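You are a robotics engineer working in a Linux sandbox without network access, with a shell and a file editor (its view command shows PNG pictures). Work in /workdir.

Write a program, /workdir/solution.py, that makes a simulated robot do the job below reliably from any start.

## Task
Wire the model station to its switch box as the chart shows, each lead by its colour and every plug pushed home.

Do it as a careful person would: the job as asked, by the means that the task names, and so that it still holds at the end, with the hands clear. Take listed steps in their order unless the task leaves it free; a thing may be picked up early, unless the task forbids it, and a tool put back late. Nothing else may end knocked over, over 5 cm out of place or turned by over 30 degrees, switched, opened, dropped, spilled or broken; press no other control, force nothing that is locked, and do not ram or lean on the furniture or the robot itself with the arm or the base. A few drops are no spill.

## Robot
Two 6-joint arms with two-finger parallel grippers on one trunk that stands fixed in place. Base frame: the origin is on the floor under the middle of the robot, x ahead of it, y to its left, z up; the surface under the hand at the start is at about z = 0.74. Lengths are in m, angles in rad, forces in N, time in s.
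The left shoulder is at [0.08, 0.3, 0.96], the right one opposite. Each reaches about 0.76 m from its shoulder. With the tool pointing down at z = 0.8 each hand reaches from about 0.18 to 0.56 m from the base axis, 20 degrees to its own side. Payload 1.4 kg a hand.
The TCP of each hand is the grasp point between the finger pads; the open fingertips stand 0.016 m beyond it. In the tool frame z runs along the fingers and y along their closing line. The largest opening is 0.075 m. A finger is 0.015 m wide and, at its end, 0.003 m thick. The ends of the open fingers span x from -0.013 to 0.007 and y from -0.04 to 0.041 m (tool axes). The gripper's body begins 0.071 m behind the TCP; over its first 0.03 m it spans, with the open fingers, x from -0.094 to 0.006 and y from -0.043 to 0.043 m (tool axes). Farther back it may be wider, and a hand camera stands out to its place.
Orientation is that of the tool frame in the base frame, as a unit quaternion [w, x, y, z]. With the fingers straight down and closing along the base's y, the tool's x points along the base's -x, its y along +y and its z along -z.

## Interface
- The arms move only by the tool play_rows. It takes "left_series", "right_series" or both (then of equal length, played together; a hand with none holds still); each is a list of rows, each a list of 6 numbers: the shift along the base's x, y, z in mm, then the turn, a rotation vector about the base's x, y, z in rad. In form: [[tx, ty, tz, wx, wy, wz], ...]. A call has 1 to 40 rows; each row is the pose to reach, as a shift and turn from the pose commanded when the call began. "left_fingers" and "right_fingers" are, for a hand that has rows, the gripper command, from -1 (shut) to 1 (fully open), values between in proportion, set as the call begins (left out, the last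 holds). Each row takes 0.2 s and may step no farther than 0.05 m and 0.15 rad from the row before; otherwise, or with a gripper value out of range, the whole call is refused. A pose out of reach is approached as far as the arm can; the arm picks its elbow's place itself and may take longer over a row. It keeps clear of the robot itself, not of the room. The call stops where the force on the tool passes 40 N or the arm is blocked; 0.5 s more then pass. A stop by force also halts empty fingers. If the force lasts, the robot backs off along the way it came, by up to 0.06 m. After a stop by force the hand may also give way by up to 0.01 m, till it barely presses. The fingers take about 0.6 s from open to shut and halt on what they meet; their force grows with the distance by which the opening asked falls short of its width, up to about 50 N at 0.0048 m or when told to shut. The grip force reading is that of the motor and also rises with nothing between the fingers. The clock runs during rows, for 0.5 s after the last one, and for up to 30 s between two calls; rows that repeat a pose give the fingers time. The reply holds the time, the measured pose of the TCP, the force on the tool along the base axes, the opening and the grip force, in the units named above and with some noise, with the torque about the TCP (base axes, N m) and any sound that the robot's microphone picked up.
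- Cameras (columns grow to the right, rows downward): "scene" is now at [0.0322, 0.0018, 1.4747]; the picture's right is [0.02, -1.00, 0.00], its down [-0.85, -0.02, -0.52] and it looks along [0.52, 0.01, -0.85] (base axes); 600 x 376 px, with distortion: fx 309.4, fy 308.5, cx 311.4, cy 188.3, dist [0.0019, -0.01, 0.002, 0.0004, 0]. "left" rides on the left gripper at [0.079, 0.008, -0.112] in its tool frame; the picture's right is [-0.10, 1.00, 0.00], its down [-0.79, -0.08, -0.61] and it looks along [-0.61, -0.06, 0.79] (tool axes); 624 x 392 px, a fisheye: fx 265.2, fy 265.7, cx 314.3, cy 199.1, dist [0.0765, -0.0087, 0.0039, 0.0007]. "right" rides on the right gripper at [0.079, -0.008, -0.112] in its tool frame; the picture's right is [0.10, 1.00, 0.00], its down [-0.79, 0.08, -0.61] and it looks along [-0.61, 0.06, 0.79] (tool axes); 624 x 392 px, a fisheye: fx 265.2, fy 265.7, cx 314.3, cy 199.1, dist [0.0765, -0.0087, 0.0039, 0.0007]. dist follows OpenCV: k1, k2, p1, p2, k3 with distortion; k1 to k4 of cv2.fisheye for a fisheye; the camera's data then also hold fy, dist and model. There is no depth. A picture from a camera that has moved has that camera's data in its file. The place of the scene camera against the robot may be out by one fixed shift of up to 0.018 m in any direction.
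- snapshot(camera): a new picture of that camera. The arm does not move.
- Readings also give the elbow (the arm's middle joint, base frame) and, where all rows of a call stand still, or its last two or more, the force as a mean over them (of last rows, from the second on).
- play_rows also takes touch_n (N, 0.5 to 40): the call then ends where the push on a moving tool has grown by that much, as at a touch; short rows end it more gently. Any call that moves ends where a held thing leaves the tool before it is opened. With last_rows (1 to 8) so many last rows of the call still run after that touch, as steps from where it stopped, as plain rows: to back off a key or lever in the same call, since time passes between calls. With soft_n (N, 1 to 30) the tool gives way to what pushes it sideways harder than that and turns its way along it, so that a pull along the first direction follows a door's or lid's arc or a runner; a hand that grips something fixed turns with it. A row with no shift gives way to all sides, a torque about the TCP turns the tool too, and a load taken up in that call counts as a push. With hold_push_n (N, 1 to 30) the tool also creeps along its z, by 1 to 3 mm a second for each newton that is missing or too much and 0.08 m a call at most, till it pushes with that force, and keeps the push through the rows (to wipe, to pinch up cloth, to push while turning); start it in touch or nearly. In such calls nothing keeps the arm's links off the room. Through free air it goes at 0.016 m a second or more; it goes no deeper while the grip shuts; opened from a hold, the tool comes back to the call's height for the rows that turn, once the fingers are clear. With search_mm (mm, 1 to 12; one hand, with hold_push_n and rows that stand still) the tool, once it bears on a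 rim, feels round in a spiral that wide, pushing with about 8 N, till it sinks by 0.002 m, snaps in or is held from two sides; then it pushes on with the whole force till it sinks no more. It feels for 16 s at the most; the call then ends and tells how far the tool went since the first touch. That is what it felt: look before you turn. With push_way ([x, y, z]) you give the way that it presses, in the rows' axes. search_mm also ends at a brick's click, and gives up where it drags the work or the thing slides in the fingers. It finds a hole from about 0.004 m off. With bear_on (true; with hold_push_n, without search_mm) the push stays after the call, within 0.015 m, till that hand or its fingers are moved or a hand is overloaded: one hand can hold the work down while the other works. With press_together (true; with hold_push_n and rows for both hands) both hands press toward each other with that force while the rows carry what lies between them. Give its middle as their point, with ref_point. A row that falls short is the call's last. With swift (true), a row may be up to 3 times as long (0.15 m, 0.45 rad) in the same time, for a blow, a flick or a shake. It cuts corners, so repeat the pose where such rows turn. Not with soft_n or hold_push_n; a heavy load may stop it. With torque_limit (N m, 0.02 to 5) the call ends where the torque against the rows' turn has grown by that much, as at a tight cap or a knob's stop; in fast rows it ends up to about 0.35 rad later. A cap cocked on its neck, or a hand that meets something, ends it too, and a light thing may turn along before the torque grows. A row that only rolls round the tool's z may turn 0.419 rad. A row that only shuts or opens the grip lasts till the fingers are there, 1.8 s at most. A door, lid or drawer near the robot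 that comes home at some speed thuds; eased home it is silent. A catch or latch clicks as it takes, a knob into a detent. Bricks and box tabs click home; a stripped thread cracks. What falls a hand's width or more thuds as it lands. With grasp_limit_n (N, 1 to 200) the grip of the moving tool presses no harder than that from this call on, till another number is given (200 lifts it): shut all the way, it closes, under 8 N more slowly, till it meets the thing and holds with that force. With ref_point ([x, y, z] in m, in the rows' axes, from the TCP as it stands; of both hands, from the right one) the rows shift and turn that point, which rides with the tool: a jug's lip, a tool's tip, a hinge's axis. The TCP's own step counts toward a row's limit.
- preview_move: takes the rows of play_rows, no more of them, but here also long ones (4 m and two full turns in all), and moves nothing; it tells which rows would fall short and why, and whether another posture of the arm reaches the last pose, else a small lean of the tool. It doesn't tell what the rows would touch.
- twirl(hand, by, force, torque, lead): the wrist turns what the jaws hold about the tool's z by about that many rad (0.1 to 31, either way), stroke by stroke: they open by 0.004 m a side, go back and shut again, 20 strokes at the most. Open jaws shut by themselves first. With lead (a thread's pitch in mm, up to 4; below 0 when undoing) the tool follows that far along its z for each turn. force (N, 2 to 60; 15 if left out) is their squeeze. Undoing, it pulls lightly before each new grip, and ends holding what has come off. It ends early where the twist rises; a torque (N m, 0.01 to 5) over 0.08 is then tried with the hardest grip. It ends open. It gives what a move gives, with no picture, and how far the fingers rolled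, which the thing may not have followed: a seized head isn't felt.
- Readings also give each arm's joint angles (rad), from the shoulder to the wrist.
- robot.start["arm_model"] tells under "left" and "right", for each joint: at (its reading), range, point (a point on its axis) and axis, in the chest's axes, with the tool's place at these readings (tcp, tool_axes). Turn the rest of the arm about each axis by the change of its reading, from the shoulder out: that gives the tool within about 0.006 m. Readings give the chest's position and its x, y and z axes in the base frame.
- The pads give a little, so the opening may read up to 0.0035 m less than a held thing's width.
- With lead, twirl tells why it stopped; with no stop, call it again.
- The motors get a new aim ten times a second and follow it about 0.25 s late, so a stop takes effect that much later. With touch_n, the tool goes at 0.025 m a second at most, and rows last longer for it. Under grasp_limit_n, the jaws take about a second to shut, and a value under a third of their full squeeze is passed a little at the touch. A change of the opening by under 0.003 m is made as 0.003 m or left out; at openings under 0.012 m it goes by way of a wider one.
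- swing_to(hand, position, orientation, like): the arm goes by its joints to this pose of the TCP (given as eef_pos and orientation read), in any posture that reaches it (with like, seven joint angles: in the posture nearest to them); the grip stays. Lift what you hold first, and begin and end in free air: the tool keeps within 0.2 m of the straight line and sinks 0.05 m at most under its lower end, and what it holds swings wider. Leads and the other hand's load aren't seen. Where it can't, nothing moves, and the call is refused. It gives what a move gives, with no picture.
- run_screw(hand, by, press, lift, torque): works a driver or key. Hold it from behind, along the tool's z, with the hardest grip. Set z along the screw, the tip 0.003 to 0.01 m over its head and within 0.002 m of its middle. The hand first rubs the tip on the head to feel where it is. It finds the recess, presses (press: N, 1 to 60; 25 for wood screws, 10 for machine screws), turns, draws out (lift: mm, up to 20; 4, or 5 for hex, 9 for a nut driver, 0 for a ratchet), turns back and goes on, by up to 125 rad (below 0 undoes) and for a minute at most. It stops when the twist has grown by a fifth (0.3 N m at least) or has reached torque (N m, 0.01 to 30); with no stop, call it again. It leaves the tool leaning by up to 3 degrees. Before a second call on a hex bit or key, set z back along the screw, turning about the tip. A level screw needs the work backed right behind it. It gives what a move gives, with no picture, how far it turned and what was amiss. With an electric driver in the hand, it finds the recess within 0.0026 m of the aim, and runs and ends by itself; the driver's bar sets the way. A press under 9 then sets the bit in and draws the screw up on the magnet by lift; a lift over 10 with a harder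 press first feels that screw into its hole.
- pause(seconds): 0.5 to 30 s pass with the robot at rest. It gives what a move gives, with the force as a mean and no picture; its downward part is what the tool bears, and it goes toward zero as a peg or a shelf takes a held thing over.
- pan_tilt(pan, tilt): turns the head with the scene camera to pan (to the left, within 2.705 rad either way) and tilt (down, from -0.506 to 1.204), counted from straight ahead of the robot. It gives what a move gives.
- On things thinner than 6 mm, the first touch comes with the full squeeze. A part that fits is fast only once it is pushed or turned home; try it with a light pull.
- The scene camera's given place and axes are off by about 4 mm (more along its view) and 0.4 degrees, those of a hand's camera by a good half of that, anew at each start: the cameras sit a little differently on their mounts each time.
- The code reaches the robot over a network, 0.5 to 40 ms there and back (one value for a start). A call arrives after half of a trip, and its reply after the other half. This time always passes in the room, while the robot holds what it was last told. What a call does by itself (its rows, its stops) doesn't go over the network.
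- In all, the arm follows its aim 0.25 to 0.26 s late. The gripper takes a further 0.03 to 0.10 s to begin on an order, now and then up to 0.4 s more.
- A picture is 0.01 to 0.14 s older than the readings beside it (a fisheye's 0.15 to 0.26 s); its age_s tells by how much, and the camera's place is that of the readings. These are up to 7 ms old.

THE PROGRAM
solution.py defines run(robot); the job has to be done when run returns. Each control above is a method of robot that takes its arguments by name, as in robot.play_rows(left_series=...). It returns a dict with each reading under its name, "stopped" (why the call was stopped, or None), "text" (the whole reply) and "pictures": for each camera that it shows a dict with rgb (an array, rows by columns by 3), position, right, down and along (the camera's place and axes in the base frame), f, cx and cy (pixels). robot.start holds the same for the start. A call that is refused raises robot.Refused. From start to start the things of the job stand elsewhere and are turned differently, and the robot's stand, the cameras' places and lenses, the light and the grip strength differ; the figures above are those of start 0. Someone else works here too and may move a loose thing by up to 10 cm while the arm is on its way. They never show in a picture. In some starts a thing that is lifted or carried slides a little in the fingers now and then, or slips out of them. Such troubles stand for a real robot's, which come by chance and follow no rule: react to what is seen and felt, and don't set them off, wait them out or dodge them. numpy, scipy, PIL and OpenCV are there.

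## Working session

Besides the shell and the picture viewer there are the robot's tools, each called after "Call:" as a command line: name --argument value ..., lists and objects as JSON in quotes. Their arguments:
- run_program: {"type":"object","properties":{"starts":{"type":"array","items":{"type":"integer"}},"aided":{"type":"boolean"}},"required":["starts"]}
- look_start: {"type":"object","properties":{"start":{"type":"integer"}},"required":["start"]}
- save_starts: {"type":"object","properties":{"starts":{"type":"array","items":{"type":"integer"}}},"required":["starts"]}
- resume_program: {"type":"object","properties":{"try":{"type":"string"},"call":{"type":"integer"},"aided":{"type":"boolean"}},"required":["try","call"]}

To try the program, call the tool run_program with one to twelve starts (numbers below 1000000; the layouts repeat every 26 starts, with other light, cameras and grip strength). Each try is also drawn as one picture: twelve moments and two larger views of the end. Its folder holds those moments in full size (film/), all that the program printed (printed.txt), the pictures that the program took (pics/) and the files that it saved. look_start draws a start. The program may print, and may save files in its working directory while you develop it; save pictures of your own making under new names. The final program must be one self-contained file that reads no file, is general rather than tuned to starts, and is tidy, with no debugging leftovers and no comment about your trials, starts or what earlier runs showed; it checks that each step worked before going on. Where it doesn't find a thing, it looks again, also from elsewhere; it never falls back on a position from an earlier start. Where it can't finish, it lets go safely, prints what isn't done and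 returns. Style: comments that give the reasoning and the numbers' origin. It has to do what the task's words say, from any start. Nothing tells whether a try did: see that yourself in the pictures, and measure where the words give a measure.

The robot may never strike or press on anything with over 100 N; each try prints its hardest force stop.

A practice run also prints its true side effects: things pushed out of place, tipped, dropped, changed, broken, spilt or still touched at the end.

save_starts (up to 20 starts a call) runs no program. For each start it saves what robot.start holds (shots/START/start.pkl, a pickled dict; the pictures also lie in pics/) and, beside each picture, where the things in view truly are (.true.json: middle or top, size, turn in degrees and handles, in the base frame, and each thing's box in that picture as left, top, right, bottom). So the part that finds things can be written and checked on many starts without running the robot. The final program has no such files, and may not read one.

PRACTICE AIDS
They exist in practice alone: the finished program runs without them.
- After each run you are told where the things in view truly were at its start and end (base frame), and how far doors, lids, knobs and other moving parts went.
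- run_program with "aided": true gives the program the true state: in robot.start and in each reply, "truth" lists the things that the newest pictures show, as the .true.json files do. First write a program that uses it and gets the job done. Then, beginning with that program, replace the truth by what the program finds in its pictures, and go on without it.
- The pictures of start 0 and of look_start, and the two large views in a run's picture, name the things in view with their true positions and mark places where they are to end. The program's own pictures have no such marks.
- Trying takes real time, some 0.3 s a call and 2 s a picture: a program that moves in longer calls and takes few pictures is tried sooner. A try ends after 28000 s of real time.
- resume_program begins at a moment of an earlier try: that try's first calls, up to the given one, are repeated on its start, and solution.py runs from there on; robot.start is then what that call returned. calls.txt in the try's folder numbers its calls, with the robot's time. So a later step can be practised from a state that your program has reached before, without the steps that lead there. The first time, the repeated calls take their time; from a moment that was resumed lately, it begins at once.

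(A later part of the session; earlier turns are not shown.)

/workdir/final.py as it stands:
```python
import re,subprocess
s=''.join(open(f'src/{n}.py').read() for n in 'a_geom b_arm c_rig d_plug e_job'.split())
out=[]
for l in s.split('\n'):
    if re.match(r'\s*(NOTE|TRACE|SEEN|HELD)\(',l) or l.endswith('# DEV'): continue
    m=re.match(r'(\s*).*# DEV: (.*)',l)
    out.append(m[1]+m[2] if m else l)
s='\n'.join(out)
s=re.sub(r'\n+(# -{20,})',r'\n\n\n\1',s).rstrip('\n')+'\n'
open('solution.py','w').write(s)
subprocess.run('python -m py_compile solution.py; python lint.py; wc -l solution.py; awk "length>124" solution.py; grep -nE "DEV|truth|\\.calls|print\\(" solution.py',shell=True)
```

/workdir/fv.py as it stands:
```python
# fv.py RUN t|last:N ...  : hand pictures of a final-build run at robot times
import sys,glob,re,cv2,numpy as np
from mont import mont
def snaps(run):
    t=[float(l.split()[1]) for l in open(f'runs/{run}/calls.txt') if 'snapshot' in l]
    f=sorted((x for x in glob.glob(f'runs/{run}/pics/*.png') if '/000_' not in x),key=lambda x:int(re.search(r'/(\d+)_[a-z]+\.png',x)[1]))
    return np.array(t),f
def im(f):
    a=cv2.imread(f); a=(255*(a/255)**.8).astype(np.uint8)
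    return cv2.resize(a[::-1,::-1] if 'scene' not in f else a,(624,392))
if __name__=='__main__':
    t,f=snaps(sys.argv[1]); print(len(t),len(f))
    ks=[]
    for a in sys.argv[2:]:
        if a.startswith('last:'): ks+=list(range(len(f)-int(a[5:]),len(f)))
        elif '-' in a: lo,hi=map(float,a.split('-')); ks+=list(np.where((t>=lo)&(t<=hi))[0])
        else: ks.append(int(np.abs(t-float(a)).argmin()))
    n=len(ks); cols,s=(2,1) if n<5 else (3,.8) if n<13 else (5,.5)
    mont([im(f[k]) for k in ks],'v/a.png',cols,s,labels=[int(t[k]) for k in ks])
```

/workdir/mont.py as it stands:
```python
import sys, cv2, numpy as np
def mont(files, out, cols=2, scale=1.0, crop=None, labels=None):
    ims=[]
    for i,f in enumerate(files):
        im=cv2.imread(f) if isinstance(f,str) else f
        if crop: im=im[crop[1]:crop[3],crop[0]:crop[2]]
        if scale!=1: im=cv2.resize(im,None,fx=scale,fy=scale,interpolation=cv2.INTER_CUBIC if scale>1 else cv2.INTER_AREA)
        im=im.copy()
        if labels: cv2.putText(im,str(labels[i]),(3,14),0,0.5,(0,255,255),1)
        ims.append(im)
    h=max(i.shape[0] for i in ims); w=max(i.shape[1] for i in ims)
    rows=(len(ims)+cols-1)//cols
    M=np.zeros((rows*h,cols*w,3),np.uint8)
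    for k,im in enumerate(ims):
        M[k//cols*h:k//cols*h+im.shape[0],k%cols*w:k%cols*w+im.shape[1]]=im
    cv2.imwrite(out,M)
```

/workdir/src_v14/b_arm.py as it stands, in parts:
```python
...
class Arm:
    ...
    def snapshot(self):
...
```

Call:
run_program --starts '[211,200,217,218,219,220,221,222,223,224,225,226]'

```text
start 211: the program ran to its end; ended at 1516 s after 1121 calls; force stops 0; side effects: none; picture: runs/041_start211/film.png
truly, at the start (base frame, m): red lead middle [0.272, 0.216, 0.743]; red plug middle [0.29, 0.125, 0.746], turned -162.0 degrees; red plug middle [0.326, 0.141, 0.746], turned 30.0 degrees; yellow lead middle [0.309, 0.374, 0.743]; yellow plug middle [0.331, 0.284, 0.746], turned 30.0 degrees; yellow plug middle [0.367, 0.301, 0.746], turned -173.0 degrees; green lead middle [0.423, 0.266, 0.743]; green plug middle [0.414, 0.175, 0.746], turned 180.0 degrees; green plug middle [0.453, 0.179, 0.746], turned -180.0 degrees; blue lead middle [0.567, 0.356, 0.743]; blue plug middle [0.574, 0.264, 0.746], turned 20.0 degrees; blue plug middle [0.612, 0.275, 0.746], turned 45.0 degrees; orange lead middle [0.295, -0.363, 0.743]; orange plug middle [0.271, -0.275, 0.746], turned 4.0 degrees; orange plug middle [0.311, -0.272, 0.746], turned 2.0 degrees; black lead middle [0.333, -0.365, 0.743]
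truly, at the end (base frame, m): red lead middle [0.35, 0.11, 0.763]; red plug middle [0.359, 0.076, 0.758], turned -96.0 degrees; red plug middle [0.464, 0.074, 0.798], turned 102.0 degrees; yellow lead middle [0.34, 0.11, 0.766]; yellow plug middle [0.359, 0.034, 0.758], turned 96.0 degrees; yellow plug middle [0.464, 0.136, 0.798], turned 95.0 degrees; green lead middle [0.373, -0.028, 0.781]; green plug middle [0.359, -0.008, 0.758], turned -94.0 degrees; green plug middle [0.464, -0.112, 0.798], turned 90.0 degrees; blue lead middle [0.34, 0.008, 0.765]; blue plug middle [0.359, -0.05, 0.758], turned 102.0 degrees; blue plug middle [0.464, 0.012, 0.798], turned 87.0 degrees; orange lead middle [0.353, -0.176, 0.766]; orange plug middle [0.359, -0.092, 0.758], turned -90.0 degrees; orange plug middle [0.464, -0.236, 0.798], turned 91.0 degrees; black lead middle [0.388, -0.131, 0.784]
black plug in station socket STATION: the orange lead has come along
red plug in station socket CROSSING: the arm was stopped
All plugs are home.

start 200: the program ran to its end; ended at 1717 s after 1285 calls; force stops 0; side effects: none; picture: runs/041_start200/film.png
truly, at the start (base frame, m): red lead middle [0.296, 0.158, 0.743]; red plug middle [0.269, 0.069, 0.746], turned 169.0 degrees; red plug middle [0.309, 0.066, 0.746], turned 1.0 degrees; yellow lead middle [0.374, 0.224, 0.743]; yellow plug middle [0.347, 0.135, 0.746], turned 0.0 degrees; yellow plug middle [0.387, 0.132, 0.746], turned 157.0 degrees; green lead middle [0.496, 0.159, 0.743]; green plug middle [0.43, 0.096, 0.746], turned 139.0 degrees; green plug middle [0.463, 0.074, 0.746], turned 140.0 degrees; blue lead middle [0.643, 0.216, 0.743]; blue plug middle [0.629, 0.124, 0.746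], turned 7.0 degrees; blue plug middle [0.669, 0.127, 0.746], turned 32.0 degrees; orange lead middle [0.317, -0.465, 0.743]; orange plug middle [0.294, -0.376, 0.746], turned 10.0 degrees; orange plug middle [0.335, -0.374, 0.746], turned 12.0 degrees; black lead middle [0.332, -0.53, 0.744]
truly, at the end (base frame, m): red lead middle [0.351, 0.006, 0.79]; red plug middle [0.359, -0.024, 0.758], turned 107.0 degrees; red plug middle [0.464, -0.026, 0.798], turned 107.0 degrees; yellow lead middle [0.339, 0.003, 0.788]; yellow plug middle [0.359, -0.066, 0.758], turned 93.0 degrees; yellow plug middle [0.464, 0.036, 0.798], turned -91.0 degrees; green lead middle [0.373, -0.14, 0.781]; green plug middle [0.359, -0.108, 0.758], turned 92.0 degrees; green plug middle [0.464, -0.212, 0.798], turned 93.0 degrees; blue lead middle [0.34, -0.092, 0.764]; blue plug middle [0.359, -0.15, 0.758], turned 90.0 degrees; blue plug middle [0.464, -0.088, 0.798], turned 96.0 degrees; orange lead middle [0.344, -0.284, 0.768]; orange plug middle [0.359, -0.192, 0.758], turned -88.0 degrees; orange plug middle [0.464, -0.336, 0.798], turned 91.0 degrees; black lead middle [0.365, -0.224, 0.771]
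purple plug in switch box socket 7: the fingers do not hold the plug by its pin (0.0008 m)
purple plug in switch box socket 7: the fingers do not hold the plug by its body (0.0 m)
purple plug in switch box socket 7: the fingers do not hold the plug by its body (0.0 m)
purple plug in switch box socket 7: the fingers do not hold the plug by its body (0.0004 m)
black plug in switch box socket 6: the plug is not where it was
green plug in station socket CLOCK: the fingers do not hold the plug by its body (0.0 m)
green plug in station socket CLOCK: the pin does not find the hole
All plugs are home.

start 217: the program ran to its end; ended at 1252 s after 939 calls; force stops 0; side effects: none; picture: runs/041_start217/film.png
truly, at the start (base frame, m): red lead middle [0.341, 0.455, 0.743]; red plug middle [0.286, 0.381, 0.746], turned 150.0 degrees; red plug middle [0.322, 0.364, 0.746], turned -18.0 degrees; yellow lead middle [0.278, 0.347, 0.743]; yellow plug middle [0.23, 0.268, 0.746], turned -15.0 degrees; yellow plug middle [0.268, 0.255, 0.746], turned 143.0 degrees; green lead middle [0.447, 0.328, 0.743]; green plug middle [0.408, 0.245, 0.746], turned 161.0 degrees; green plug middle [0.447, 0.236, 0.746], turned 161.0 degrees; blue lead middle [0.644, 0.406, 0.743]; blue plug middle [0.588, 0.332, 0.746], turned -20.0 degrees; blue plug middle [0.625, 0.315, 0.746], turned 4.0 degrees; orange lead middle [0.273, -0.296, 0.743]; orange plug middle [0.265, -0.205, 0.746], turned 0.0 degrees; orange plug middle [0.305, -0.21, 0.746], turned 0.0 degrees; black lead middle [0.363, -0.423, 0.743]
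truly, at the end (base frame, m): red lead middle [0.367, 0.132, 0.772]; red plug middle [0.359, 0.126, 0.758], turned 90.0 degrees; red plug middle [0.464, 0.124, 0.798], turned -90.0 degrees; yellow lead middle [0.343, 0.158, 0.778]; yellow plug middle [0.464, 0.186, 0.798], turned 89.0 degrees; yellow plug middle [0.359, 0.084, 0.758], turned 91.0 degrees; green lead middle [0.373, 0.021, 0.779]; green plug middle [0.359, 0.042, 0.758], turned 93.0 degrees; green plug middle [0.464, -0.062, 0.798], turned 84.0 degrees; blue lead middle [0.341, 0.059, 0.763]; blue plug middle [0.359, 0.0, 0.758], turned 90.0 degrees; blue plug middle [0.464, 0.062, 0.798], turned -93.0 degrees; orange lead middle [0.344, -0.131, 0.778]; orange plug middle [0.464, -0.186, 0.798], turned 90.0 degrees; orange plug middle [0.359, -0.042, 0.758], turned 87.0 degrees; black lead middle [0.365, -0.076, 0.773]
All plugs are home.

start 218: the program ran to its end; ended at 1122 s after 845 calls; force stops 0; side effects: none; picture: runs/041_start218/film.png
truly, at the start (base frame, m): red lead middle [0.3, 0.518, 0.743]; red plug middle [0.283, 0.427, 0.746], turned 176.0 degrees; red plug middle [0.323, 0.428, 0.746], turned 8.0 degrees; yellow lead middle [0.457, 0.514, 0.743]; yellow plug middle [0.402, 0.44, 0.746], turned -20.0 degrees; yellow plug middle [0.438, 0.424, 0.746], turned 137.0 degrees; green lead middle [0.533, 0.493, 0.743]; green plug middle [0.488, 0.413, 0.746], turned 156.0 degrees; green plug middle [0.526, 0.402, 0.746], turned 157.0 degrees; blue lead middle [0.686, 0.496, 0.743]; blue plug middle [0.672, 0.405, 0.746], turned 7.0 degrees; blue plug middle [0.711, 0.407, 0.746], turned 32.0 degrees; orange lead middle [0.419, -0.385, 0.743]; orange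 plug middle [0.397, -0.296, 0.746], turned 3.0 degrees; orange plug middle [0.438, -0.295, 0.746], turned -145.0 degrees; black lead middle [0.437, -0.306, 0.747]
truly, at the end (base frame, m): red lead middle [0.402, 0.26, 0.78]; red plug middle [0.409, 0.226, 0.758], turned -91.0 degrees; red plug middle [0.514, 0.224, 0.798], turned 93.0 degrees; yellow lead middle [0.388, 0.257, 0.777]; yellow plug middle [0.409, 0.184, 0.758], turned 91.0 degrees; yellow plug middle [0.514, 0.286, 0.798], turned 92.0 degrees; green lead middle [0.425, 0.122, 0.776]; green plug middle [0.409, 0.142, 0.758], turned 92.0 degrees; green plug middle [0.514, 0.038, 0.798], turned 92.0 degrees; blue lead middle [0.39, 0.158, 0.764]; blue plug middle [0.409, 0.1, 0.758], turned 90.0 degrees; blue plug middle [0.514, 0.162, 0.798], turned 92.0 degrees; orange lead middle [0.395, -0.035, 0.765]; orange plug middle [0.409, 0.058, 0.758], turned 88.0 degrees; orange plug middle [0.514, -0.086, 0.798], turned 112.0 degrees; black lead middle [0.429, 0.018, 0.777]
All plugs are home.

start 219: the program ran to its end; ended at 1153 s after 865 calls; force stops 0; side effects: none; picture: runs/041_start219/film.png
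truly, at the start (base frame, m): red lead middle [0.382, 0.308, 0.743]; red plug middle [0.386, 0.216, 0.746], turned -171.0 degrees; red plug middle [0.424, 0.226, 0.746], turned 21.0 degrees; yellow lead middle [0.416, 0.441, 0.743]; yellow plug middle [0.405, 0.349, 0.746], turned 10.0 degrees; yellow plug middle [0.444, 0.353, 0.746], turned 167.0 degrees; green lead middle [0.504, 0.35, 0.743]; green plug middle [0.477, 0.262, 0.746], turned 169.0 degrees; green plug middle [0.517, 0.259, 0.746], turned 169.0 degrees; blue lead middle [0.626, 0.408, 0.743]; blue plug middle [0.563, 0.341, 0.746], turned -27.0 degrees; blue plug middle [0.597, 0.32, 0.746], turned -3.0 degrees; orange lead middle [0.291, -0.408, 0.743]; orange plug middle [0.315, -0.32, 0.746], turned -19.0 degrees; orange plug middle [0.351, -0.339, 0.746], turned -18.0 degrees; black lead middle [0.358, -0.316, 0.743]
truly, at the end (base frame, m): red lead middle [0.402, 0.158, 0.783]; red plug middle [0.409, 0.126, 0.758], turned 93.0 degrees; red plug middle [0.514, 0.124, 0.798], turned 95.0 degrees; yellow lead middle [0.388, 0.154, 0.777]; yellow plug middle [0.409, 0.084, 0.758], turned 98.0 degrees; yellow plug middle [0.514, 0.186, 0.798], turned 94.0 degrees; green lead middle [0.425, 0.022, 0.777]; green plug middle [0.409, 0.042, 0.758], turned -93.0 degrees; green plug middle [0.514, -0.062, 0.798], turned 92.0 degrees; blue lead middle [0.393, 0.062, 0.765]; blue plug middle [0.409, 0.0, 0.758], turned 91.0 degrees; blue plug middle [0.514, 0.062, 0.798], turned 83.0 degrees; orange lead middle [0.394, -0.134, 0.767]; orange plug middle [0.409, -0.042, 0.758], turned 89.0 degrees; orange plug middle [0.514, -0.186, 0.798], turned 88.0 degrees; black lead middle [0.413, -0.074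, 0.77]
All plugs are home.

start 220: the program ran to its end; ended at 1347 s after 1015 calls; force stops 0; side effects: none; picture: runs/041_start220/film.png
truly, at the start (base frame, m): red lead middle [0.267, 0.261, 0.744]; red plug middle [0.225, 0.177, 0.746], turned 171.0 degrees; red plug middle [0.265, 0.171, 0.746], turned 0.0 degrees; yellow lead middle [0.29, 0.359, 0.743]; yellow plug middle [0.244, 0.279, 0.746], turned -11.0 degrees; yellow plug middle [0.282, 0.267, 0.746], turned 142.0 degrees; green lead middle [0.412, 0.338, 0.743]; green plug middle [0.354, 0.266, 0.746], turned 147.0 degrees; green plug middle [0.39, 0.249, 0.746], turned 148.0 degrees; blue lead middle [0.513, 0.394, 0.743]; blue plug middle [0.538, 0.305, 0.746], turned 32.0 degrees; blue plug middle [0.574, 0.324, 0.746], turned 57.0 degrees; orange lead middle [0.402, -0.313, 0.743]; orange plug middle [0.382, -0.223, 0.746], turned 9.0 degrees; orange plug middle [0.422, -0.223, 0.746], turned 10.0 degrees; black lead middle [0.333, -0.292, 0.743]
truly, at the end (base frame, m): red lead middle [0.353, 0.162, 0.763]; red plug middle [0.359, 0.126, 0.758], turned -91.0 degrees; red plug middle [0.464, 0.124, 0.798], turned 90.0 degrees; yellow lead middle [0.342, 0.16, 0.773]; yellow plug middle [0.464, 0.186, 0.798], turned 89.0 degrees; yellow plug middle [0.359, 0.084, 0.758], turned 92.0 degrees; green lead middle [0.35, -0.028, 0.777]; green plug middle [0.359, 0.042, 0.758], turned 94.0 degrees; green plug middle [0.464, -0.062, 0.798], turned 91.0 degrees; blue lead middle [0.341, 0.059, 0.763]; blue plug middle [0.359, 0.0, 0.758], turned 87.0 degrees; blue plug middle [0.464, 0.062, 0.798], turned -94.0 degrees; orange lead middle [0.344, -0.135,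 0.767]; orange plug middle [0.359, -0.042, 0.758], turned -88.0 degrees; orange plug middle [0.464, -0.186, 0.798], turned 89.0 degrees; black lead middle [0.356, -0.07, 0.77]
All plugs are home.

start 221: the program ran to its end; ended at 1113 s after 837 calls; force stops 1, the hardest at 40 N; side effects: none; picture: runs/041_start221/film.png
truly, at the start (base frame, m): red lead middle [0.356, 0.362, 0.749]; red plug middle [0.299, 0.292, 0.746], turned 146.0 degrees; red plug middle [0.333, 0.272, 0.746], turned 147.0 degrees; yellow lead middle [0.317, 0.452, 0.743]; yellow plug middle [0.354, 0.367, 0.746], turned 39.0 degrees; yellow plug middle [0.386, 0.391, 0.746], turned 137.0 degrees; green lead middle [0.439, 0.461, 0.743]; green plug middle [0.463, 0.372, 0.746], turned -159.0 degrees; green plug middle [0.498, 0.391, 0.746], turned -159.0 degrees; blue lead middle [0.696, 0.478, 0.743]; blue plug middle [0.675, 0.388, 0.746], turned 3.0 degrees; blue plug middle [0.715, 0.387, 0.746], turned 27.0 degrees; orange lead middle [0.27, -0.224, 0.743]; orange plug middle [0.292, -0.135, 0.746], turned -25.0 degrees; orange plug middle [0.328, -0.153, 0.746], turned -22.0 degrees; black lead middle [0.414, -0.303, 0.743]
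truly, at the end (base frame, m): red lead middle [0.394, 0.252, 0.765]; red plug middle [0.409, 0.226, 0.758], turned 93.0 degrees; red plug middle [0.514, 0.224, 0.798], turned 101.0 degrees; yellow lead middle [0.389, 0.258, 0.769]; yellow plug middle [0.409, 0.184, 0.758], turned 92.0 degrees; yellow plug middle [0.514, 0.286, 0.798], turned 103.0 degrees; green lead middle [0.425, 0.122, 0.777]; green plug middle [0.409, 0.142, 0.758], turned 93.0 degrees; green plug middle [0.514, 0.038, 0.798], turned 92.0 degrees; blue lead middle [0.387, 0.145, 0.765]; blue plug middle [0.514, 0.162, 0.798], turned -93.0 degrees; blue plug middle [0.409, 0.1, 0.758], turned 90.0 degrees; orange lead middle [0.395, -0.035, 0.766]; orange plug middle [0.409, 0.058, 0.758], turned -87.0 degrees; orange plug middle [0.514, -0.086, 0.798], turned 96.0 degrees; black lead middle [0.413, 0.026, 0.77]
blue plug in switch box socket 4: the plug lies out of this grip's reach
All plugs are home.

start 222: the program ran to its end; ended at 1266 s after 916 calls; force stops 1, the hardest at 40 N; side effects: none; picture: runs/041_start222/film.png
truly, at the start (base frame, m): red lead middle [0.227, 0.232, 0.743]; red plug middle [0.229, 0.14, 0.746], turned -173.0 degrees; red plug middle [0.268, 0.149, 0.746], turned 19.0 degrees; yellow lead middle [0.318, 0.203, 0.743]; yellow plug middle [0.354, 0.118, 0.746], turned 40.0 degrees; yellow plug middle [0.387, 0.141, 0.746], turned -164.0 degrees; green lead middle [0.481, 0.307, 0.743]; green plug middle [0.443, 0.223, 0.746], turned 161.0 degrees; green plug middle [0.482, 0.215, 0.746], turned 162.0 degrees; blue lead middle [0.606, 0.318, 0.743]; blue plug middle [0.557, 0.24, 0.746], turned -16.0 degrees; blue plug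 middle [0.594, 0.226, 0.746], turned 8.0 degrees; orange lead middle [0.223, -0.37, 0.743]; orange plug middle [0.228, -0.279, 0.746], turned -11.0 degrees; orange plug middle [0.266, -0.289, 0.746], turned -5.0 degrees; black lead middle [0.473, -0.413, 0.743]
truly, at the end (base frame, m): red lead middle [0.346, 0.055, 0.766]; red plug middle [0.359, 0.026, 0.758], turned 92.0 degrees; red plug middle [0.464, 0.024, 0.798], turned 92.0 degrees; yellow lead middle [0.339, 0.059, 0.768]; yellow plug middle [0.359, -0.016, 0.758], turned 92.0 degrees; yellow plug middle [0.464, 0.086, 0.798], turned 93.0 degrees; green lead middle [0.376, -0.078, 0.776]; green plug middle [0.359, -0.058, 0.758], turned -95.0 degrees; green plug middle [0.464, -0.162, 0.798], turned 93.0 degrees; blue lead middle [0.34, -0.042, 0.765]; blue plug middle [0.359, -0.1, 0.758], turned -91.0 degrees; blue plug middle [0.464, -0.038, 0.798], turned -149.0 degrees; orange lead middle [0.345, -0.235, 0.777]; orange plug middle [0.464, -0.286, 0.798], turned -89.0 degrees; orange plug middle [0.359, -0.142, 0.758], turned -89.0 degrees; black lead middle [0.367, -0.177, 0.771]
All plugs are home.

start 223: the program ran to its end; ended at 1445 s after 1033 calls; force stops 0; side effects: halt orange lead a on the floor; picture: runs/041_start223/film.png
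truly, at the start (base frame, m): red lead middle [0.265, 0.202, 0.743]; red plug middle [0.239, 0.113, 0.746], turned 170.0 degrees; red plug middle [0.279, 0.111, 0.746], turned 2.0 degrees; yellow lead middle [0.277, 0.267, 0.744]; yellow plug middle [0.314, 0.183, 0.746], turned 37.0 degrees; yellow plug middle [0.347, 0.207, 0.746], turned 37.0 degrees; green lead middle [0.393, 0.275, 0.743]; green plug middle [0.404, 0.184, 0.746], turned -168.0 degrees; green plug middle [0.442, 0.197, 0.746], turned -167.0 degrees; blue lead middle [0.466, 0.356, 0.743]; blue plug middle [0.503, 0.272, 0.746], turned 40.0 degrees; blue plug middle [0.535, 0.295, 0.746], turned 65.0 degrees; orange lead middle [0.229, -0.328, 0.743]; orange plug middle [0.251, -0.239, 0.746], turned -21.0 degrees; orange plug middle [0.287, -0.257, 0.746], turned -17.0 degrees; black lead middle [0.348, -0.454, 0.743]
truly, at the end (base frame, m): red lead middle [0.348, 0.108, 0.768]; red plug middle [0.359, 0.076, 0.758], turned -92.0 degrees; red plug middle [0.464, 0.074, 0.798], turned 97.0 degrees; yellow lead middle [0.351, 0.105, 0.774]; yellow plug middle [0.464, 0.136, 0.798], turned 92.0 degrees; yellow plug middle [0.359, 0.034, 0.758], turned 91.0 degrees; green lead middle [0.375, -0.027, 0.778]; green plug middle [0.359, -0.008, 0.758], turned -94.0 degrees; green plug middle [0.464, -0.112, 0.798], turned -84.0 degrees; blue lead middle [0.342, 0.011, 0.765]; blue plug middle [0.359, -0.05, 0.758], turned -91.0 degrees; blue plug middle [0.464, 0.012, 0.798], turned 89.0 degrees; orange lead middle [0.104, -0.245, 0.029]; orange plug middle [0.181, -0.123, 0.052], turned -43.0 degrees; black lead middle [0.363, -0.124, 0.77]; black plug middle [0.359, -0.134, 0.758], turned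 84.0 degrees
s stopped
orange plug in switch box socket 5: the arm was stopped
orange plug in switch box socket 5: the arm was stopped
orange plug in switch box socket 5: the arm was stopped
orange plug in switch box socket 5: the arm was stopped
orange plug in switch box socket 5: the arm was stopped
orange plug in switch box socket 5: the arm was stopped
orange plug in switch box socket 5: the arm was stopped
orange plug in switch box socket 5: the arm was stopped
orange plug in switch box socket 5: the arm was stopped
orange plug in switch box socket 5: the arm was stopped
orange plug in switch box socket 5: the arm was stopped
orange plug in switch box socket 5: the arm was stopped
orange plug in switch box socket 5: the arm was stopped
orange plug in switch box socket 5: the arm was stopped
orange plug in switch box socket 5: the arm was stopped
orange plug in switch box socket 5: the arm was stopped
orange plug in switch box socket 5: the arm was stopped
orange plug in switch box socket 5: the arm was stopped
orange plug in switch box socket 5: the arm was stopped
orange plug in switch box socket 5: the arm was stopped
orange plug in switch box socket 5: the arm was stopped
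orange plug in switch box socket 5: the arm was stopped
orange plug in switch box socket 5: the arm was stopped
orange plug in switch box socket 5: the arm was stopped
orange plug in switch box socket 5: the arm was stopped
orange plug in switch box socket 5: the arm was stopped
orange plug in switch box socket 5: the arm was stopped
orange plug in switch box socket 5: the arm was stopped
orange plug in switch box socket 5: the arm was stopped
orange plug in switch box socket 5: the arm was stopped
orange plug in switch box socket 5: the arm was stopped
orange plug in switch box socket 5: the arm was stopped
orange plug in switch box socket 5: the arm was stopped
orange plug in switch box socket 5: the arm was stopped
orange plug in switch box socket 5: the arm was stopped
orange plug in switch box socket 5: the arm was stopped
orange plug in switch box socket 5: the arm was stopped
orange plug in switch box socket 5: the arm was stopped
orange plug in switch box socket 5: the arm was stopped
orange plug in switch box socket 5: the arm was stopped
orange plug in switch box socket 5: the arm was stopped
orange plug in switch box socket 5: the arm was stopped
orange plug in switch box socket 5: the arm was stopped
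Not done: orange plug in switch box socket 5; orange plug in station socket CABIN

start 224: the program ran to its end; ended at 1667 s after 1180 calls; force stops 0; side effects: none; picture: runs/041_start224/film.png
truly, at the start (base frame, m): red lead middle [0.195, 0.453, 0.743]; red plug middle [0.192, 0.361, 0.746], turned -175.0 degrees; red plug middle [0.232, 0.368, 0.746], turned 17.0 degrees; yellow lead middle [0.28, 0.39, 0.743]; yellow plug middle [0.297, 0.3, 0.746], turned 27.0 degrees; yellow plug middle [0.333, 0.315, 0.746], turned -176.0 degrees; green lead middle [0.4, 0.435, 0.743]; green plug middle [0.375, 0.347, 0.746], turned 170.0 degrees; green plug middle [0.415, 0.344, 0.746], turned 170.0 degrees; blue lead middle [0.528, 0.468, 0.743]; orange lead middle [0.226, -0.243, 0.743]; orange plug middle [0.203, -0.154, 0.746], turned 10.0 degrees; orange plug middle [0.243, -0.153, 0.746], turned 10.0 degrees; black lead middle [0.313, -0.382, 0.743]; black plug middle [0.309, -0.289, 0.746], turned 165.0 degrees; black plug middle [0.348, -0.296, 0.746], turned 160.0 degrees
truly, at the end (base frame, m): red lead middle [0.309, 0.215, 0.772]; red plug middle [0.414, 0.174, 0.798], turned -90.0 degrees; red plug middle [0.309, 0.176, 0.758], turned -92.0 degrees; yellow lead middle [0.288, 0.207, 0.77]; yellow plug middle [0.309, 0.134, 0.758], turned 95.0 degrees; yellow plug middle [0.414, 0.236, 0.798], turned 92.0 degrees; green lead middle [0.325, 0.072, 0.776]; green plug middle [0.309, 0.092, 0.758], turned 92.0 degrees; green plug middle [0.414, -0.012, 0.798], turned 92.0 degrees; blue lead middle [0.306, 0.11, 0.772]; blue plug middle [0.309, 0.05, 0.758], turned -91.0 degrees; blue plug middle [0.414, 0.112, 0.798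], turned -90.0 degrees; orange lead middle [0.301, -0.064, 0.775]; orange plug middle [0.414, -0.136, 0.798], turned 90.0 degrees; orange plug middle [0.309, 0.008, 0.758], turned 80.0 degrees; black lead middle [0.315, -0.027, 0.771]
red plug in station socket CROSSING: the plug has slid in the fingers
blue plug in switch box socket 4: the pin does not find the hole
All plugs are home.

start 225: the program ran to its end; ended at 1490 s after 1130 calls; force stops 0; side effects: none; picture: runs/041_start225/film.png
truly, at the start (base frame, m): red lead middle [0.322, 0.331, 0.743]; red plug middle [0.315, 0.239, 0.746], turned -179.0 degrees; red plug middle [0.355, 0.245, 0.746], turned 12.0 degrees; yellow lead middle [0.337, 0.21, 0.745]; yellow plug middle [0.282, 0.133, 0.746], turned -14.0 degrees; yellow plug middle [0.321, 0.123, 0.746], turned -14.0 degrees; green lead middle [0.423, 0.286, 0.743]; green plug middle [0.399, 0.197, 0.746], turned 171.0 degrees; green plug middle [0.439, 0.195, 0.746], turned 171.0 degrees; blue lead middle [0.619, 0.366, 0.743]; blue plug middle [0.63, 0.274, 0.746], turned 23.0 degrees; blue plug middle [0.668, 0.287, 0.746], turned 47.0 degrees; orange lead middle [0.35, -0.421, 0.744]; orange plug middle [0.286, -0.354, 0.746], turned 33.0 degrees; orange plug middle [0.321, -0.334, 0.746], turned 31.0 degrees; black lead middle [0.4, -0.395, 0.743]
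truly, at the end (base frame, m): red lead middle [0.449, 0.107, 0.783]; red plug middle [0.409, 0.076, 0.758], turned 91.0 degrees; red plug middle [0.514, 0.074, 0.798], turned -91.0 degrees; yellow lead middle [0.391, 0.112, 0.774]; yellow plug middle [0.409, 0.034, 0.758], turned -95.0 degrees; yellow plug middle [0.514, 0.136, 0.798], turned -90.0 degrees; green lead middle [0.417, -0.033, 0.789]; green plug middle [0.409, -0.008, 0.758], turned 165.0 degrees; green plug middle [0.514, -0.112, 0.798], turned 89.0 degrees; blue lead middle [0.39, 0.009, 0.767]; blue plug middle [0.409, -0.05, 0.758], turned 89.0 degrees; blue plug middle [0.514, 0.012, 0.798], turned 113.0 degrees; orange lead middle [0.395, -0.185, 0.766]; orange plug middle [0.409, -0.092, 0.758], turned -88.0 degrees; orange plug middle [0.514, -0.236, 0.798], turned 95.0 degrees; black lead middle [0.414, -0.125, 0.771]
yellow plug in station socket SIGNAL: the cord is caught
yellow plug in station socket SIGNAL: the cord is caught
yellow plug in station socket SIGNAL: the cord is caught
yellow plug in station socket SIGNAL: the cord is caught
yellow plug in station socket SIGNAL: the cord is caught
yellow plug in station socket SIGNAL: the cord is caught
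yellow plug in station socket SIGNAL: the pin does not find the hole
All plugs are home.

start 226: the program ran to its end; ended at 1361 s after 975 calls; force stops 2, the hardest at 40 N; side effects: none; picture: runs/041_start226/film.png
truly, at the start (base frame, m): red lead middle [0.296, 0.158, 0.743]; red plug middle [0.269, 0.069, 0.746], turned 169.0 degrees; red plug middle [0.309, 0.066, 0.746], turned 1.0 degrees; yellow lead middle [0.374, 0.224, 0.743]; yellow plug middle [0.347, 0.135, 0.746], turned 0.0 degrees; yellow plug middle [0.387, 0.132, 0.746], turned 157.0 degrees; green lead middle [0.496, 0.159, 0.743]; green plug middle [0.43, 0.096, 0.746], turned 139.0 degrees; green plug middle [0.463, 0.074, 0.746], turned 140.0 degrees; blue lead middle [0.643, 0.216, 0.743]; blue plug middle [0.629, 0.124, 0.746], turned 7.0 degrees; blue plug middle [0.669, 0.127, 0.746], turned 32.0 degrees; orange lead middle [0.317, -0.465, 0.743]; orange plug middle [0.294, -0.376, 0.746], turned 10.0 degrees; orange plug middle [0.335, -0.374, 0.746], turned 12.0 degrees; black lead middle [0.332, -0.53, 0.744]
truly, at the end (base frame, m): red lead middle [0.355, 0.012, 0.764]; red plug middle [0.359, -0.024, 0.758], turned -117.0 degrees; red plug middle [0.464, -0.026, 0.798], turned -95.0 degrees; yellow lead middle [0.343, 0.012, 0.76]; yellow plug middle [0.359, -0.066, 0.758], turned 93.0 degrees; yellow plug middle [0.464, 0.036, 0.798], turned 121.0 degrees; green lead middle [0.345, -0.178, 0.773]; green plug middle [0.359, -0.108, 0.758], turned 92.0 degrees; green plug middle [0.464, -0.212, 0.798], turned -90.0 degrees; blue lead middle [0.34, -0.093, 0.765]; blue plug middle [0.359, -0.15, 0.758], turned 89.0 degrees; blue plug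 middle [0.464, -0.088, 0.798], turned 92.0 degrees; orange lead middle [0.345, -0.285, 0.766]; orange plug middle [0.359, -0.192, 0.758], turned -88.0 degrees; orange plug middle [0.464, -0.336, 0.798], turned 92.0 degrees; black lead middle [0.361, -0.223, 0.771]
purple plug in station socket POINTS: the arm was stopped
green plug in station socket CLOCK: the plug is not where it was
green plug in station socket CLOCK: the plug is not where it was
green plug in station socket CLOCK: the plug is not where it was
All plugs are home.
```

```bash
cd /workdir; uniq -c runs/041_start223/printed.txt; tail -12 runs/041_start223/calls.txt; python - <<'E'
from fv import *
t,f=snaps('041_start223'); print(t[(t>60)].round())
E
```

```text
     44 orange plug in switch box socket 5: the arm was stopped
      1 Not done: orange plug in switch box socket 5; orange plug in station socket CABIN
1022 1426.5 s play_rows
1023 1426.5 s snapshot
1024 1428.8 s play_rows
1025 1428.8 s snapshot
1026 1431.2 s play_rows
1027 1431.2 s snapshot
1028 1435.0 s play_rows
1029 1438.5 s play_rows
1030 1438.6 s snapshot
1031 1440.9 s play_rows
1032 1440.9 s snapshot
1033 1444.6 s play_rows
[  64.   71.   75.   80.   90.   94.   99.  103.  113.  115.  131.  142.
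  147.  152.  154.  181.  187.  194.  217.  221.  225.  231.  233.  255.
  261.  268.  292.  297.  299.  333.  339.  346.  373.  379.  380.  402.
  407.  414.  437.  440.  442.  502.  507.  509.  525.  535.  541.  543.
  558.  568.  573.  578.  580.  615.  621.  627.  654.  661.  662.  686.
  692.  698.  726.  731.  733.  754.  760.  766.  788.  794.  796.  815.
  821.  828.  850.  855.  857.  880.  886.  892.  912.  918.  920.  941.
  947.  953. 1005. 1008. 1010. 1047. 1052. 1059. 1081. 1085. 1087. 1105.
 1111. 1117. 1166. 1168. 1170. 1172. 1180. 1182. 1251. 1254. 1256. 1258.
 1266. 1268. 1337. 1340. 1342. 1344. 1352. 1354. 1424. 1426. 1429. 1431.
 1439. 1441.]
```

View /workdir/runs/041_start223/film.png

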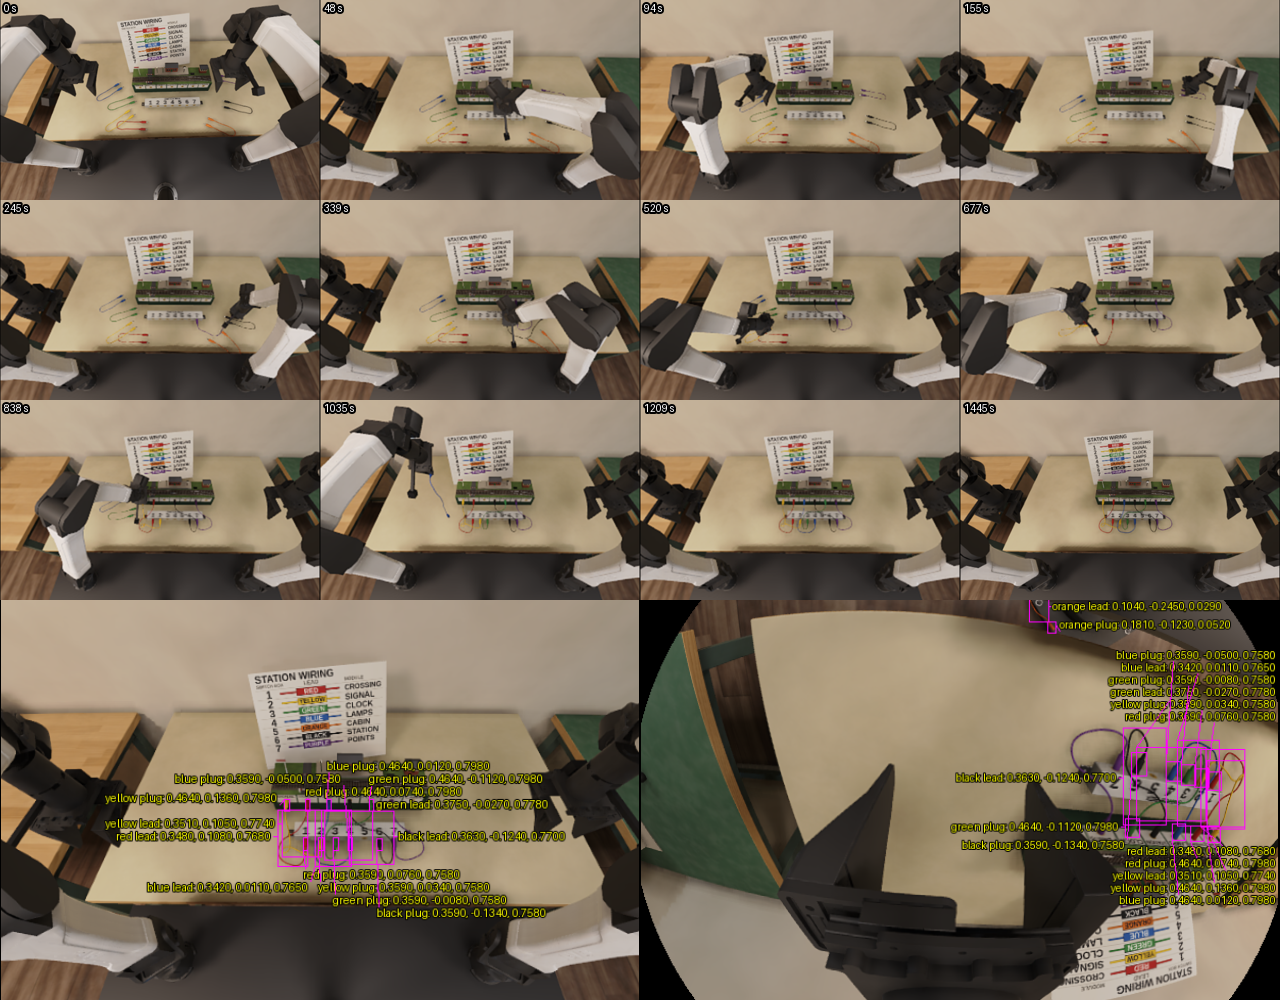

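```bash
cd /workdir && python fv.py 041_start223 113 131 142 221 225 292 299 333 373 437 440 442; awk '$2>430 && $2<470' runs/041_start223/calls.txt; ls runs/041_start223 runs/041_start223/film
```

```text
139 139
309 430.6 s play_rows
310 432.3 s play_rows
311 433.9 s play_rows
312 436.9 s play_rows
313 436.9 s snapshot
314 440.1 s play_rows
315 440.1 s snapshot
316 442.0 s play_rows
317 442.0 s snapshot
318 443.1 s play_rows
319 444.0 s play_rows
320 445.0 s play_rows
321 445.9 s play_rows
322 446.8 s play_rows
323 447.7 s play_rows
324 448.8 s play_rows
325 450.8 s play_rows
326 452.3 s play_rows
327 453.2 s play_rows
328 454.1 s play_rows
329 455.1 s play_rows
330 456.0 s play_rows
331 456.9 s play_rows
332 457.8 s play_rows
333 458.7 s play_rows
334 459.7 s play_rows
335 460.4 s play_rows
336 462.4 s play_rows
337 463.1 s play_rows
338 463.9 s play_rows
339 465.8 s play_rows
340 467.3 s play_rows
runs/041_start223:
calls.txt
film
film.png
pics
printed.txt
solution.py

runs/041_start223/film:
00_0s.png
01_48s.png
02_94s.png
03_155s.png
04_245s.png
05_339s.png
06_520s.png
07_677s.png
08_838s.png
09_1035s.png
10_1209s.png
11_1445s.png
```

View /workdir/v/a.png

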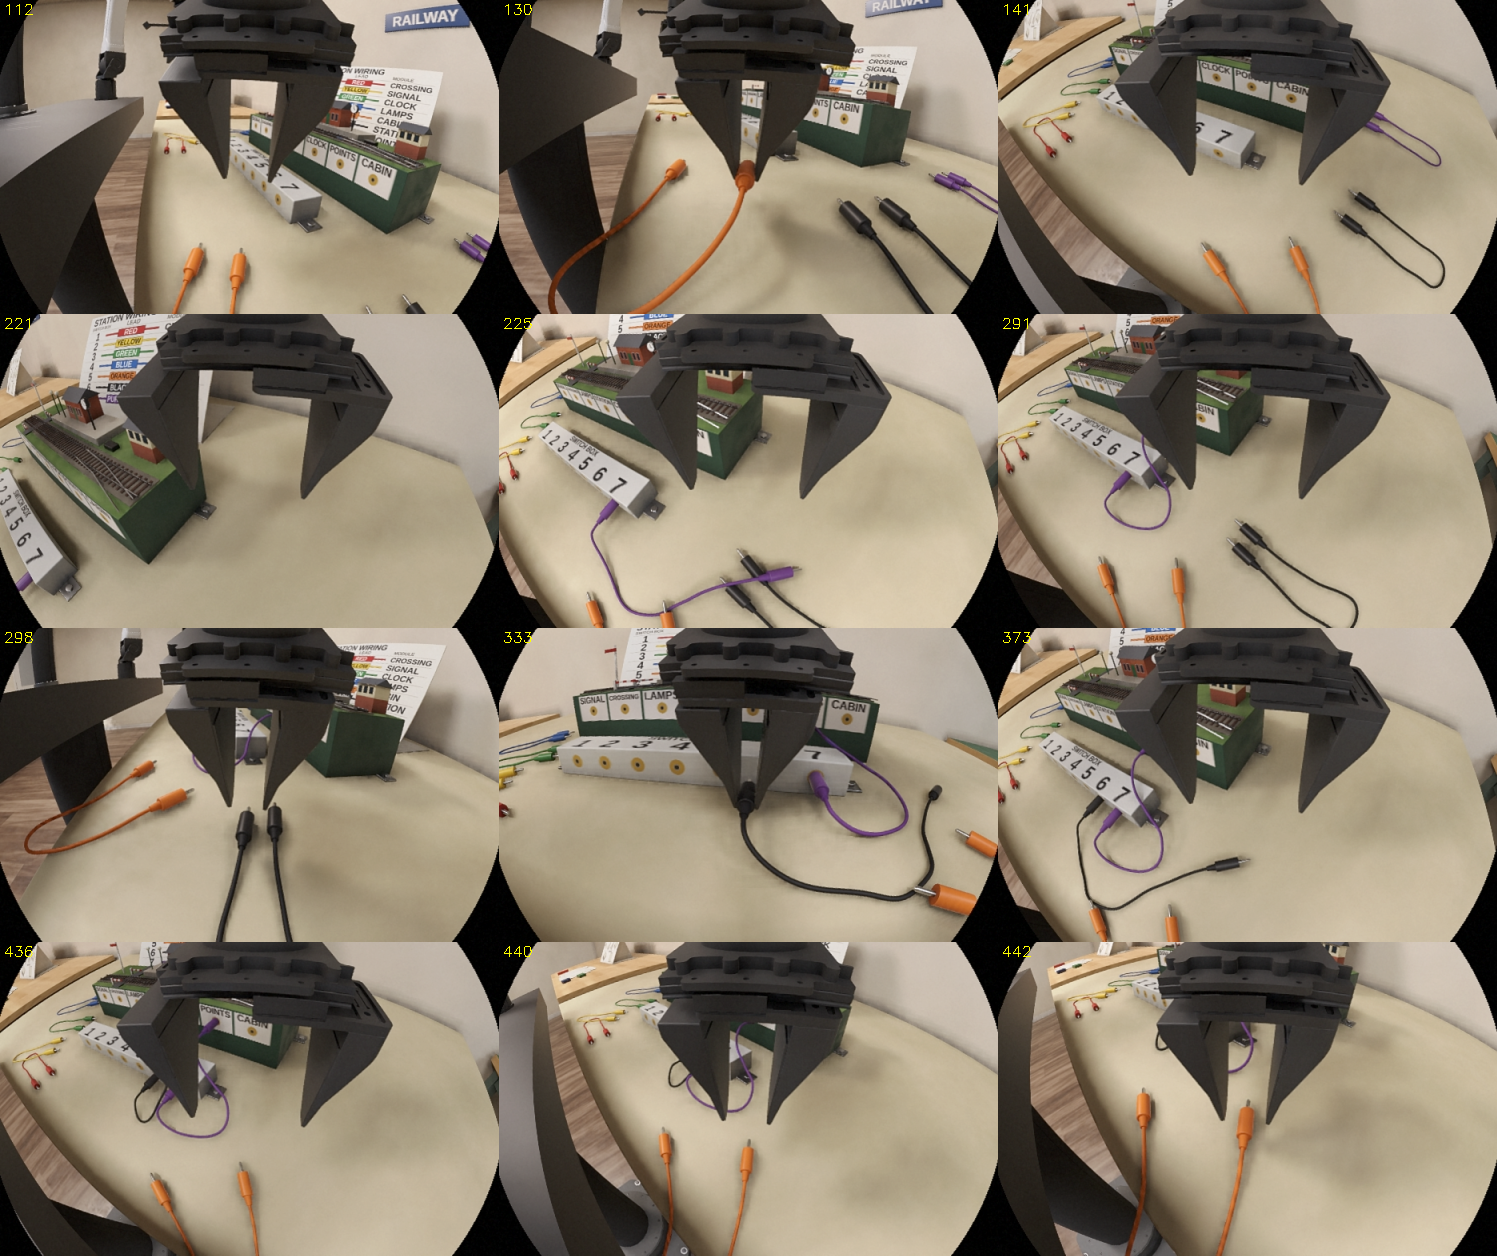

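```bash
cd /workdir && cat > solution.py <<'E'
def run(robot):
    print(robot.start["text"])
    robot.snapshot(camera="scene")
    robot.snapshot(camera="right")
E
```

```text
(no output)
```

Call:
resume_program --try "041_start223" --call 335

```text
start 223: the program ran to its end; ended at 460 s after 2 calls; force stops 0; side effects: halt orange lead b is still touched; picture: runs/042_start223/film.png
truly, at the start (base frame, m): red lead middle [0.265, 0.202, 0.743]; red plug middle [0.239, 0.113, 0.746], turned 170.0 degrees; red plug middle [0.279, 0.111, 0.746], turned 2.0 degrees; yellow lead middle [0.277, 0.267, 0.744]; yellow plug middle [0.314, 0.183, 0.746], turned 37.0 degrees; yellow plug middle [0.347, 0.207, 0.746], turned 37.0 degrees; green lead middle [0.393, 0.275, 0.743]; green plug middle [0.404, 0.184, 0.746], turned -168.0 degrees; green plug middle [0.442, 0.197, 0.746], turned -167.0 degrees; blue lead middle [0.466, 0.356, 0.743]; blue plug middle [0.503, 0.272, 0.746], turned 40.0 degrees; blue plug middle [0.535, 0.295, 0.746], turned 65.0 degrees; orange lead middle [0.229, -0.328, 0.743]; orange plug middle [0.251, -0.239, 0.746], turned -21.0 degrees; orange plug middle [0.287, -0.257, 0.746], turned -17.0 degrees; black lead middle [0.348, -0.454, 0.743]
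truly, at the end (base frame, m): red lead middle [0.265, 0.202, 0.743]; red plug middle [0.239, 0.113, 0.746], turned 170.0 degrees; red plug middle [0.279, 0.111, 0.746], turned 2.0 degrees; yellow lead middle [0.277, 0.267, 0.744]; yellow plug middle [0.314, 0.183, 0.746], turned 37.0 degrees; yellow plug middle [0.347, 0.207, 0.746], turned 37.0 degrees; green lead middle [0.393, 0.275, 0.743]; green plug middle [0.404, 0.184, 0.746], turned -168.0 degrees; green plug middle [0.442, 0.197, 0.746], turned -167.0 degrees; blue lead middle [0.466, 0.356, 0.743]; blue plug middle [0.503, 0.272, 0.746], turned 40.0 degrees; blue plug middle [0.535, 0.295, 0.746], turned 65.0 degrees; orange lead middle [0.141, -0.413, 0.75]; orange plug middle [0.216, -0.302, 0.746], turned -40.0 degrees; orange plug middle [0.17, -0.453, 0.813], turned -49.0 degrees; black lead middle [0.363, -0.125, 0.771]
time_s: 460.4
left_eef_pos: [0.2554, 0.4448, 1.0003]
left_orientation: [-0.023, -0.016, 0.999, -0.024]
left_force: [-1.2, -1.8, -1.7]
left_ft_torque: [0.03, -0.03, 0.04]
left_finger_gap: 0.0748
left_grip_force: 0.0
left_joint angles: [-0.559, 0.091, 0.0, 1.66, 1.454, 1.553, -0.527]
left_elbow: [0.0971, 0.323, 1.2229]
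right_eef_pos: [0.1553, -0.4642, 0.8261]
right_orientation: [0.051, -0.29, 0.956, 0.017]
right_force: [0.9, -0.8, 0.2]
right_ft_torque: [-0.04, 0.03, -0.03]
right_finger_gap: 0.0112
right_grip_force: 58.4
right_joint angles: [-0.909, -0.119, 0.0, 2.576, 0.681, 1.463, -1.499]
right_elbow: [0.053, -0.291, 1.2219]
right hand out of reach, approached as far as the arm can: row 1 (row 1: the arm would meet the robot's body; short by 0.011 m and 0.0 rad)
right joints allow a turn about the tool's z of: [3.84, 0.0]
chest position: [0.0, -0.0001, 0.9602]
chest axes: [[1.0, 0.0, 0.0], [0.0, 1.0, 0.0], [0.0, 0.0, 1.0]]
head pan, tilt: [-0.002, 1.002]
```

Call:
save_starts --starts '[223,225,226]'

```text
shots/223: start.pkl, pics/000_scene.true.json, pics/000_right.true.json, pics/000_left.true.json
shots/225: start.pkl, pics/000_scene.true.json, pics/000_right.true.json, pics/000_left.true.json
shots/226: start.pkl, pics/000_scene.true.json, pics/000_right.true.json, pics/000_left.true.json
```

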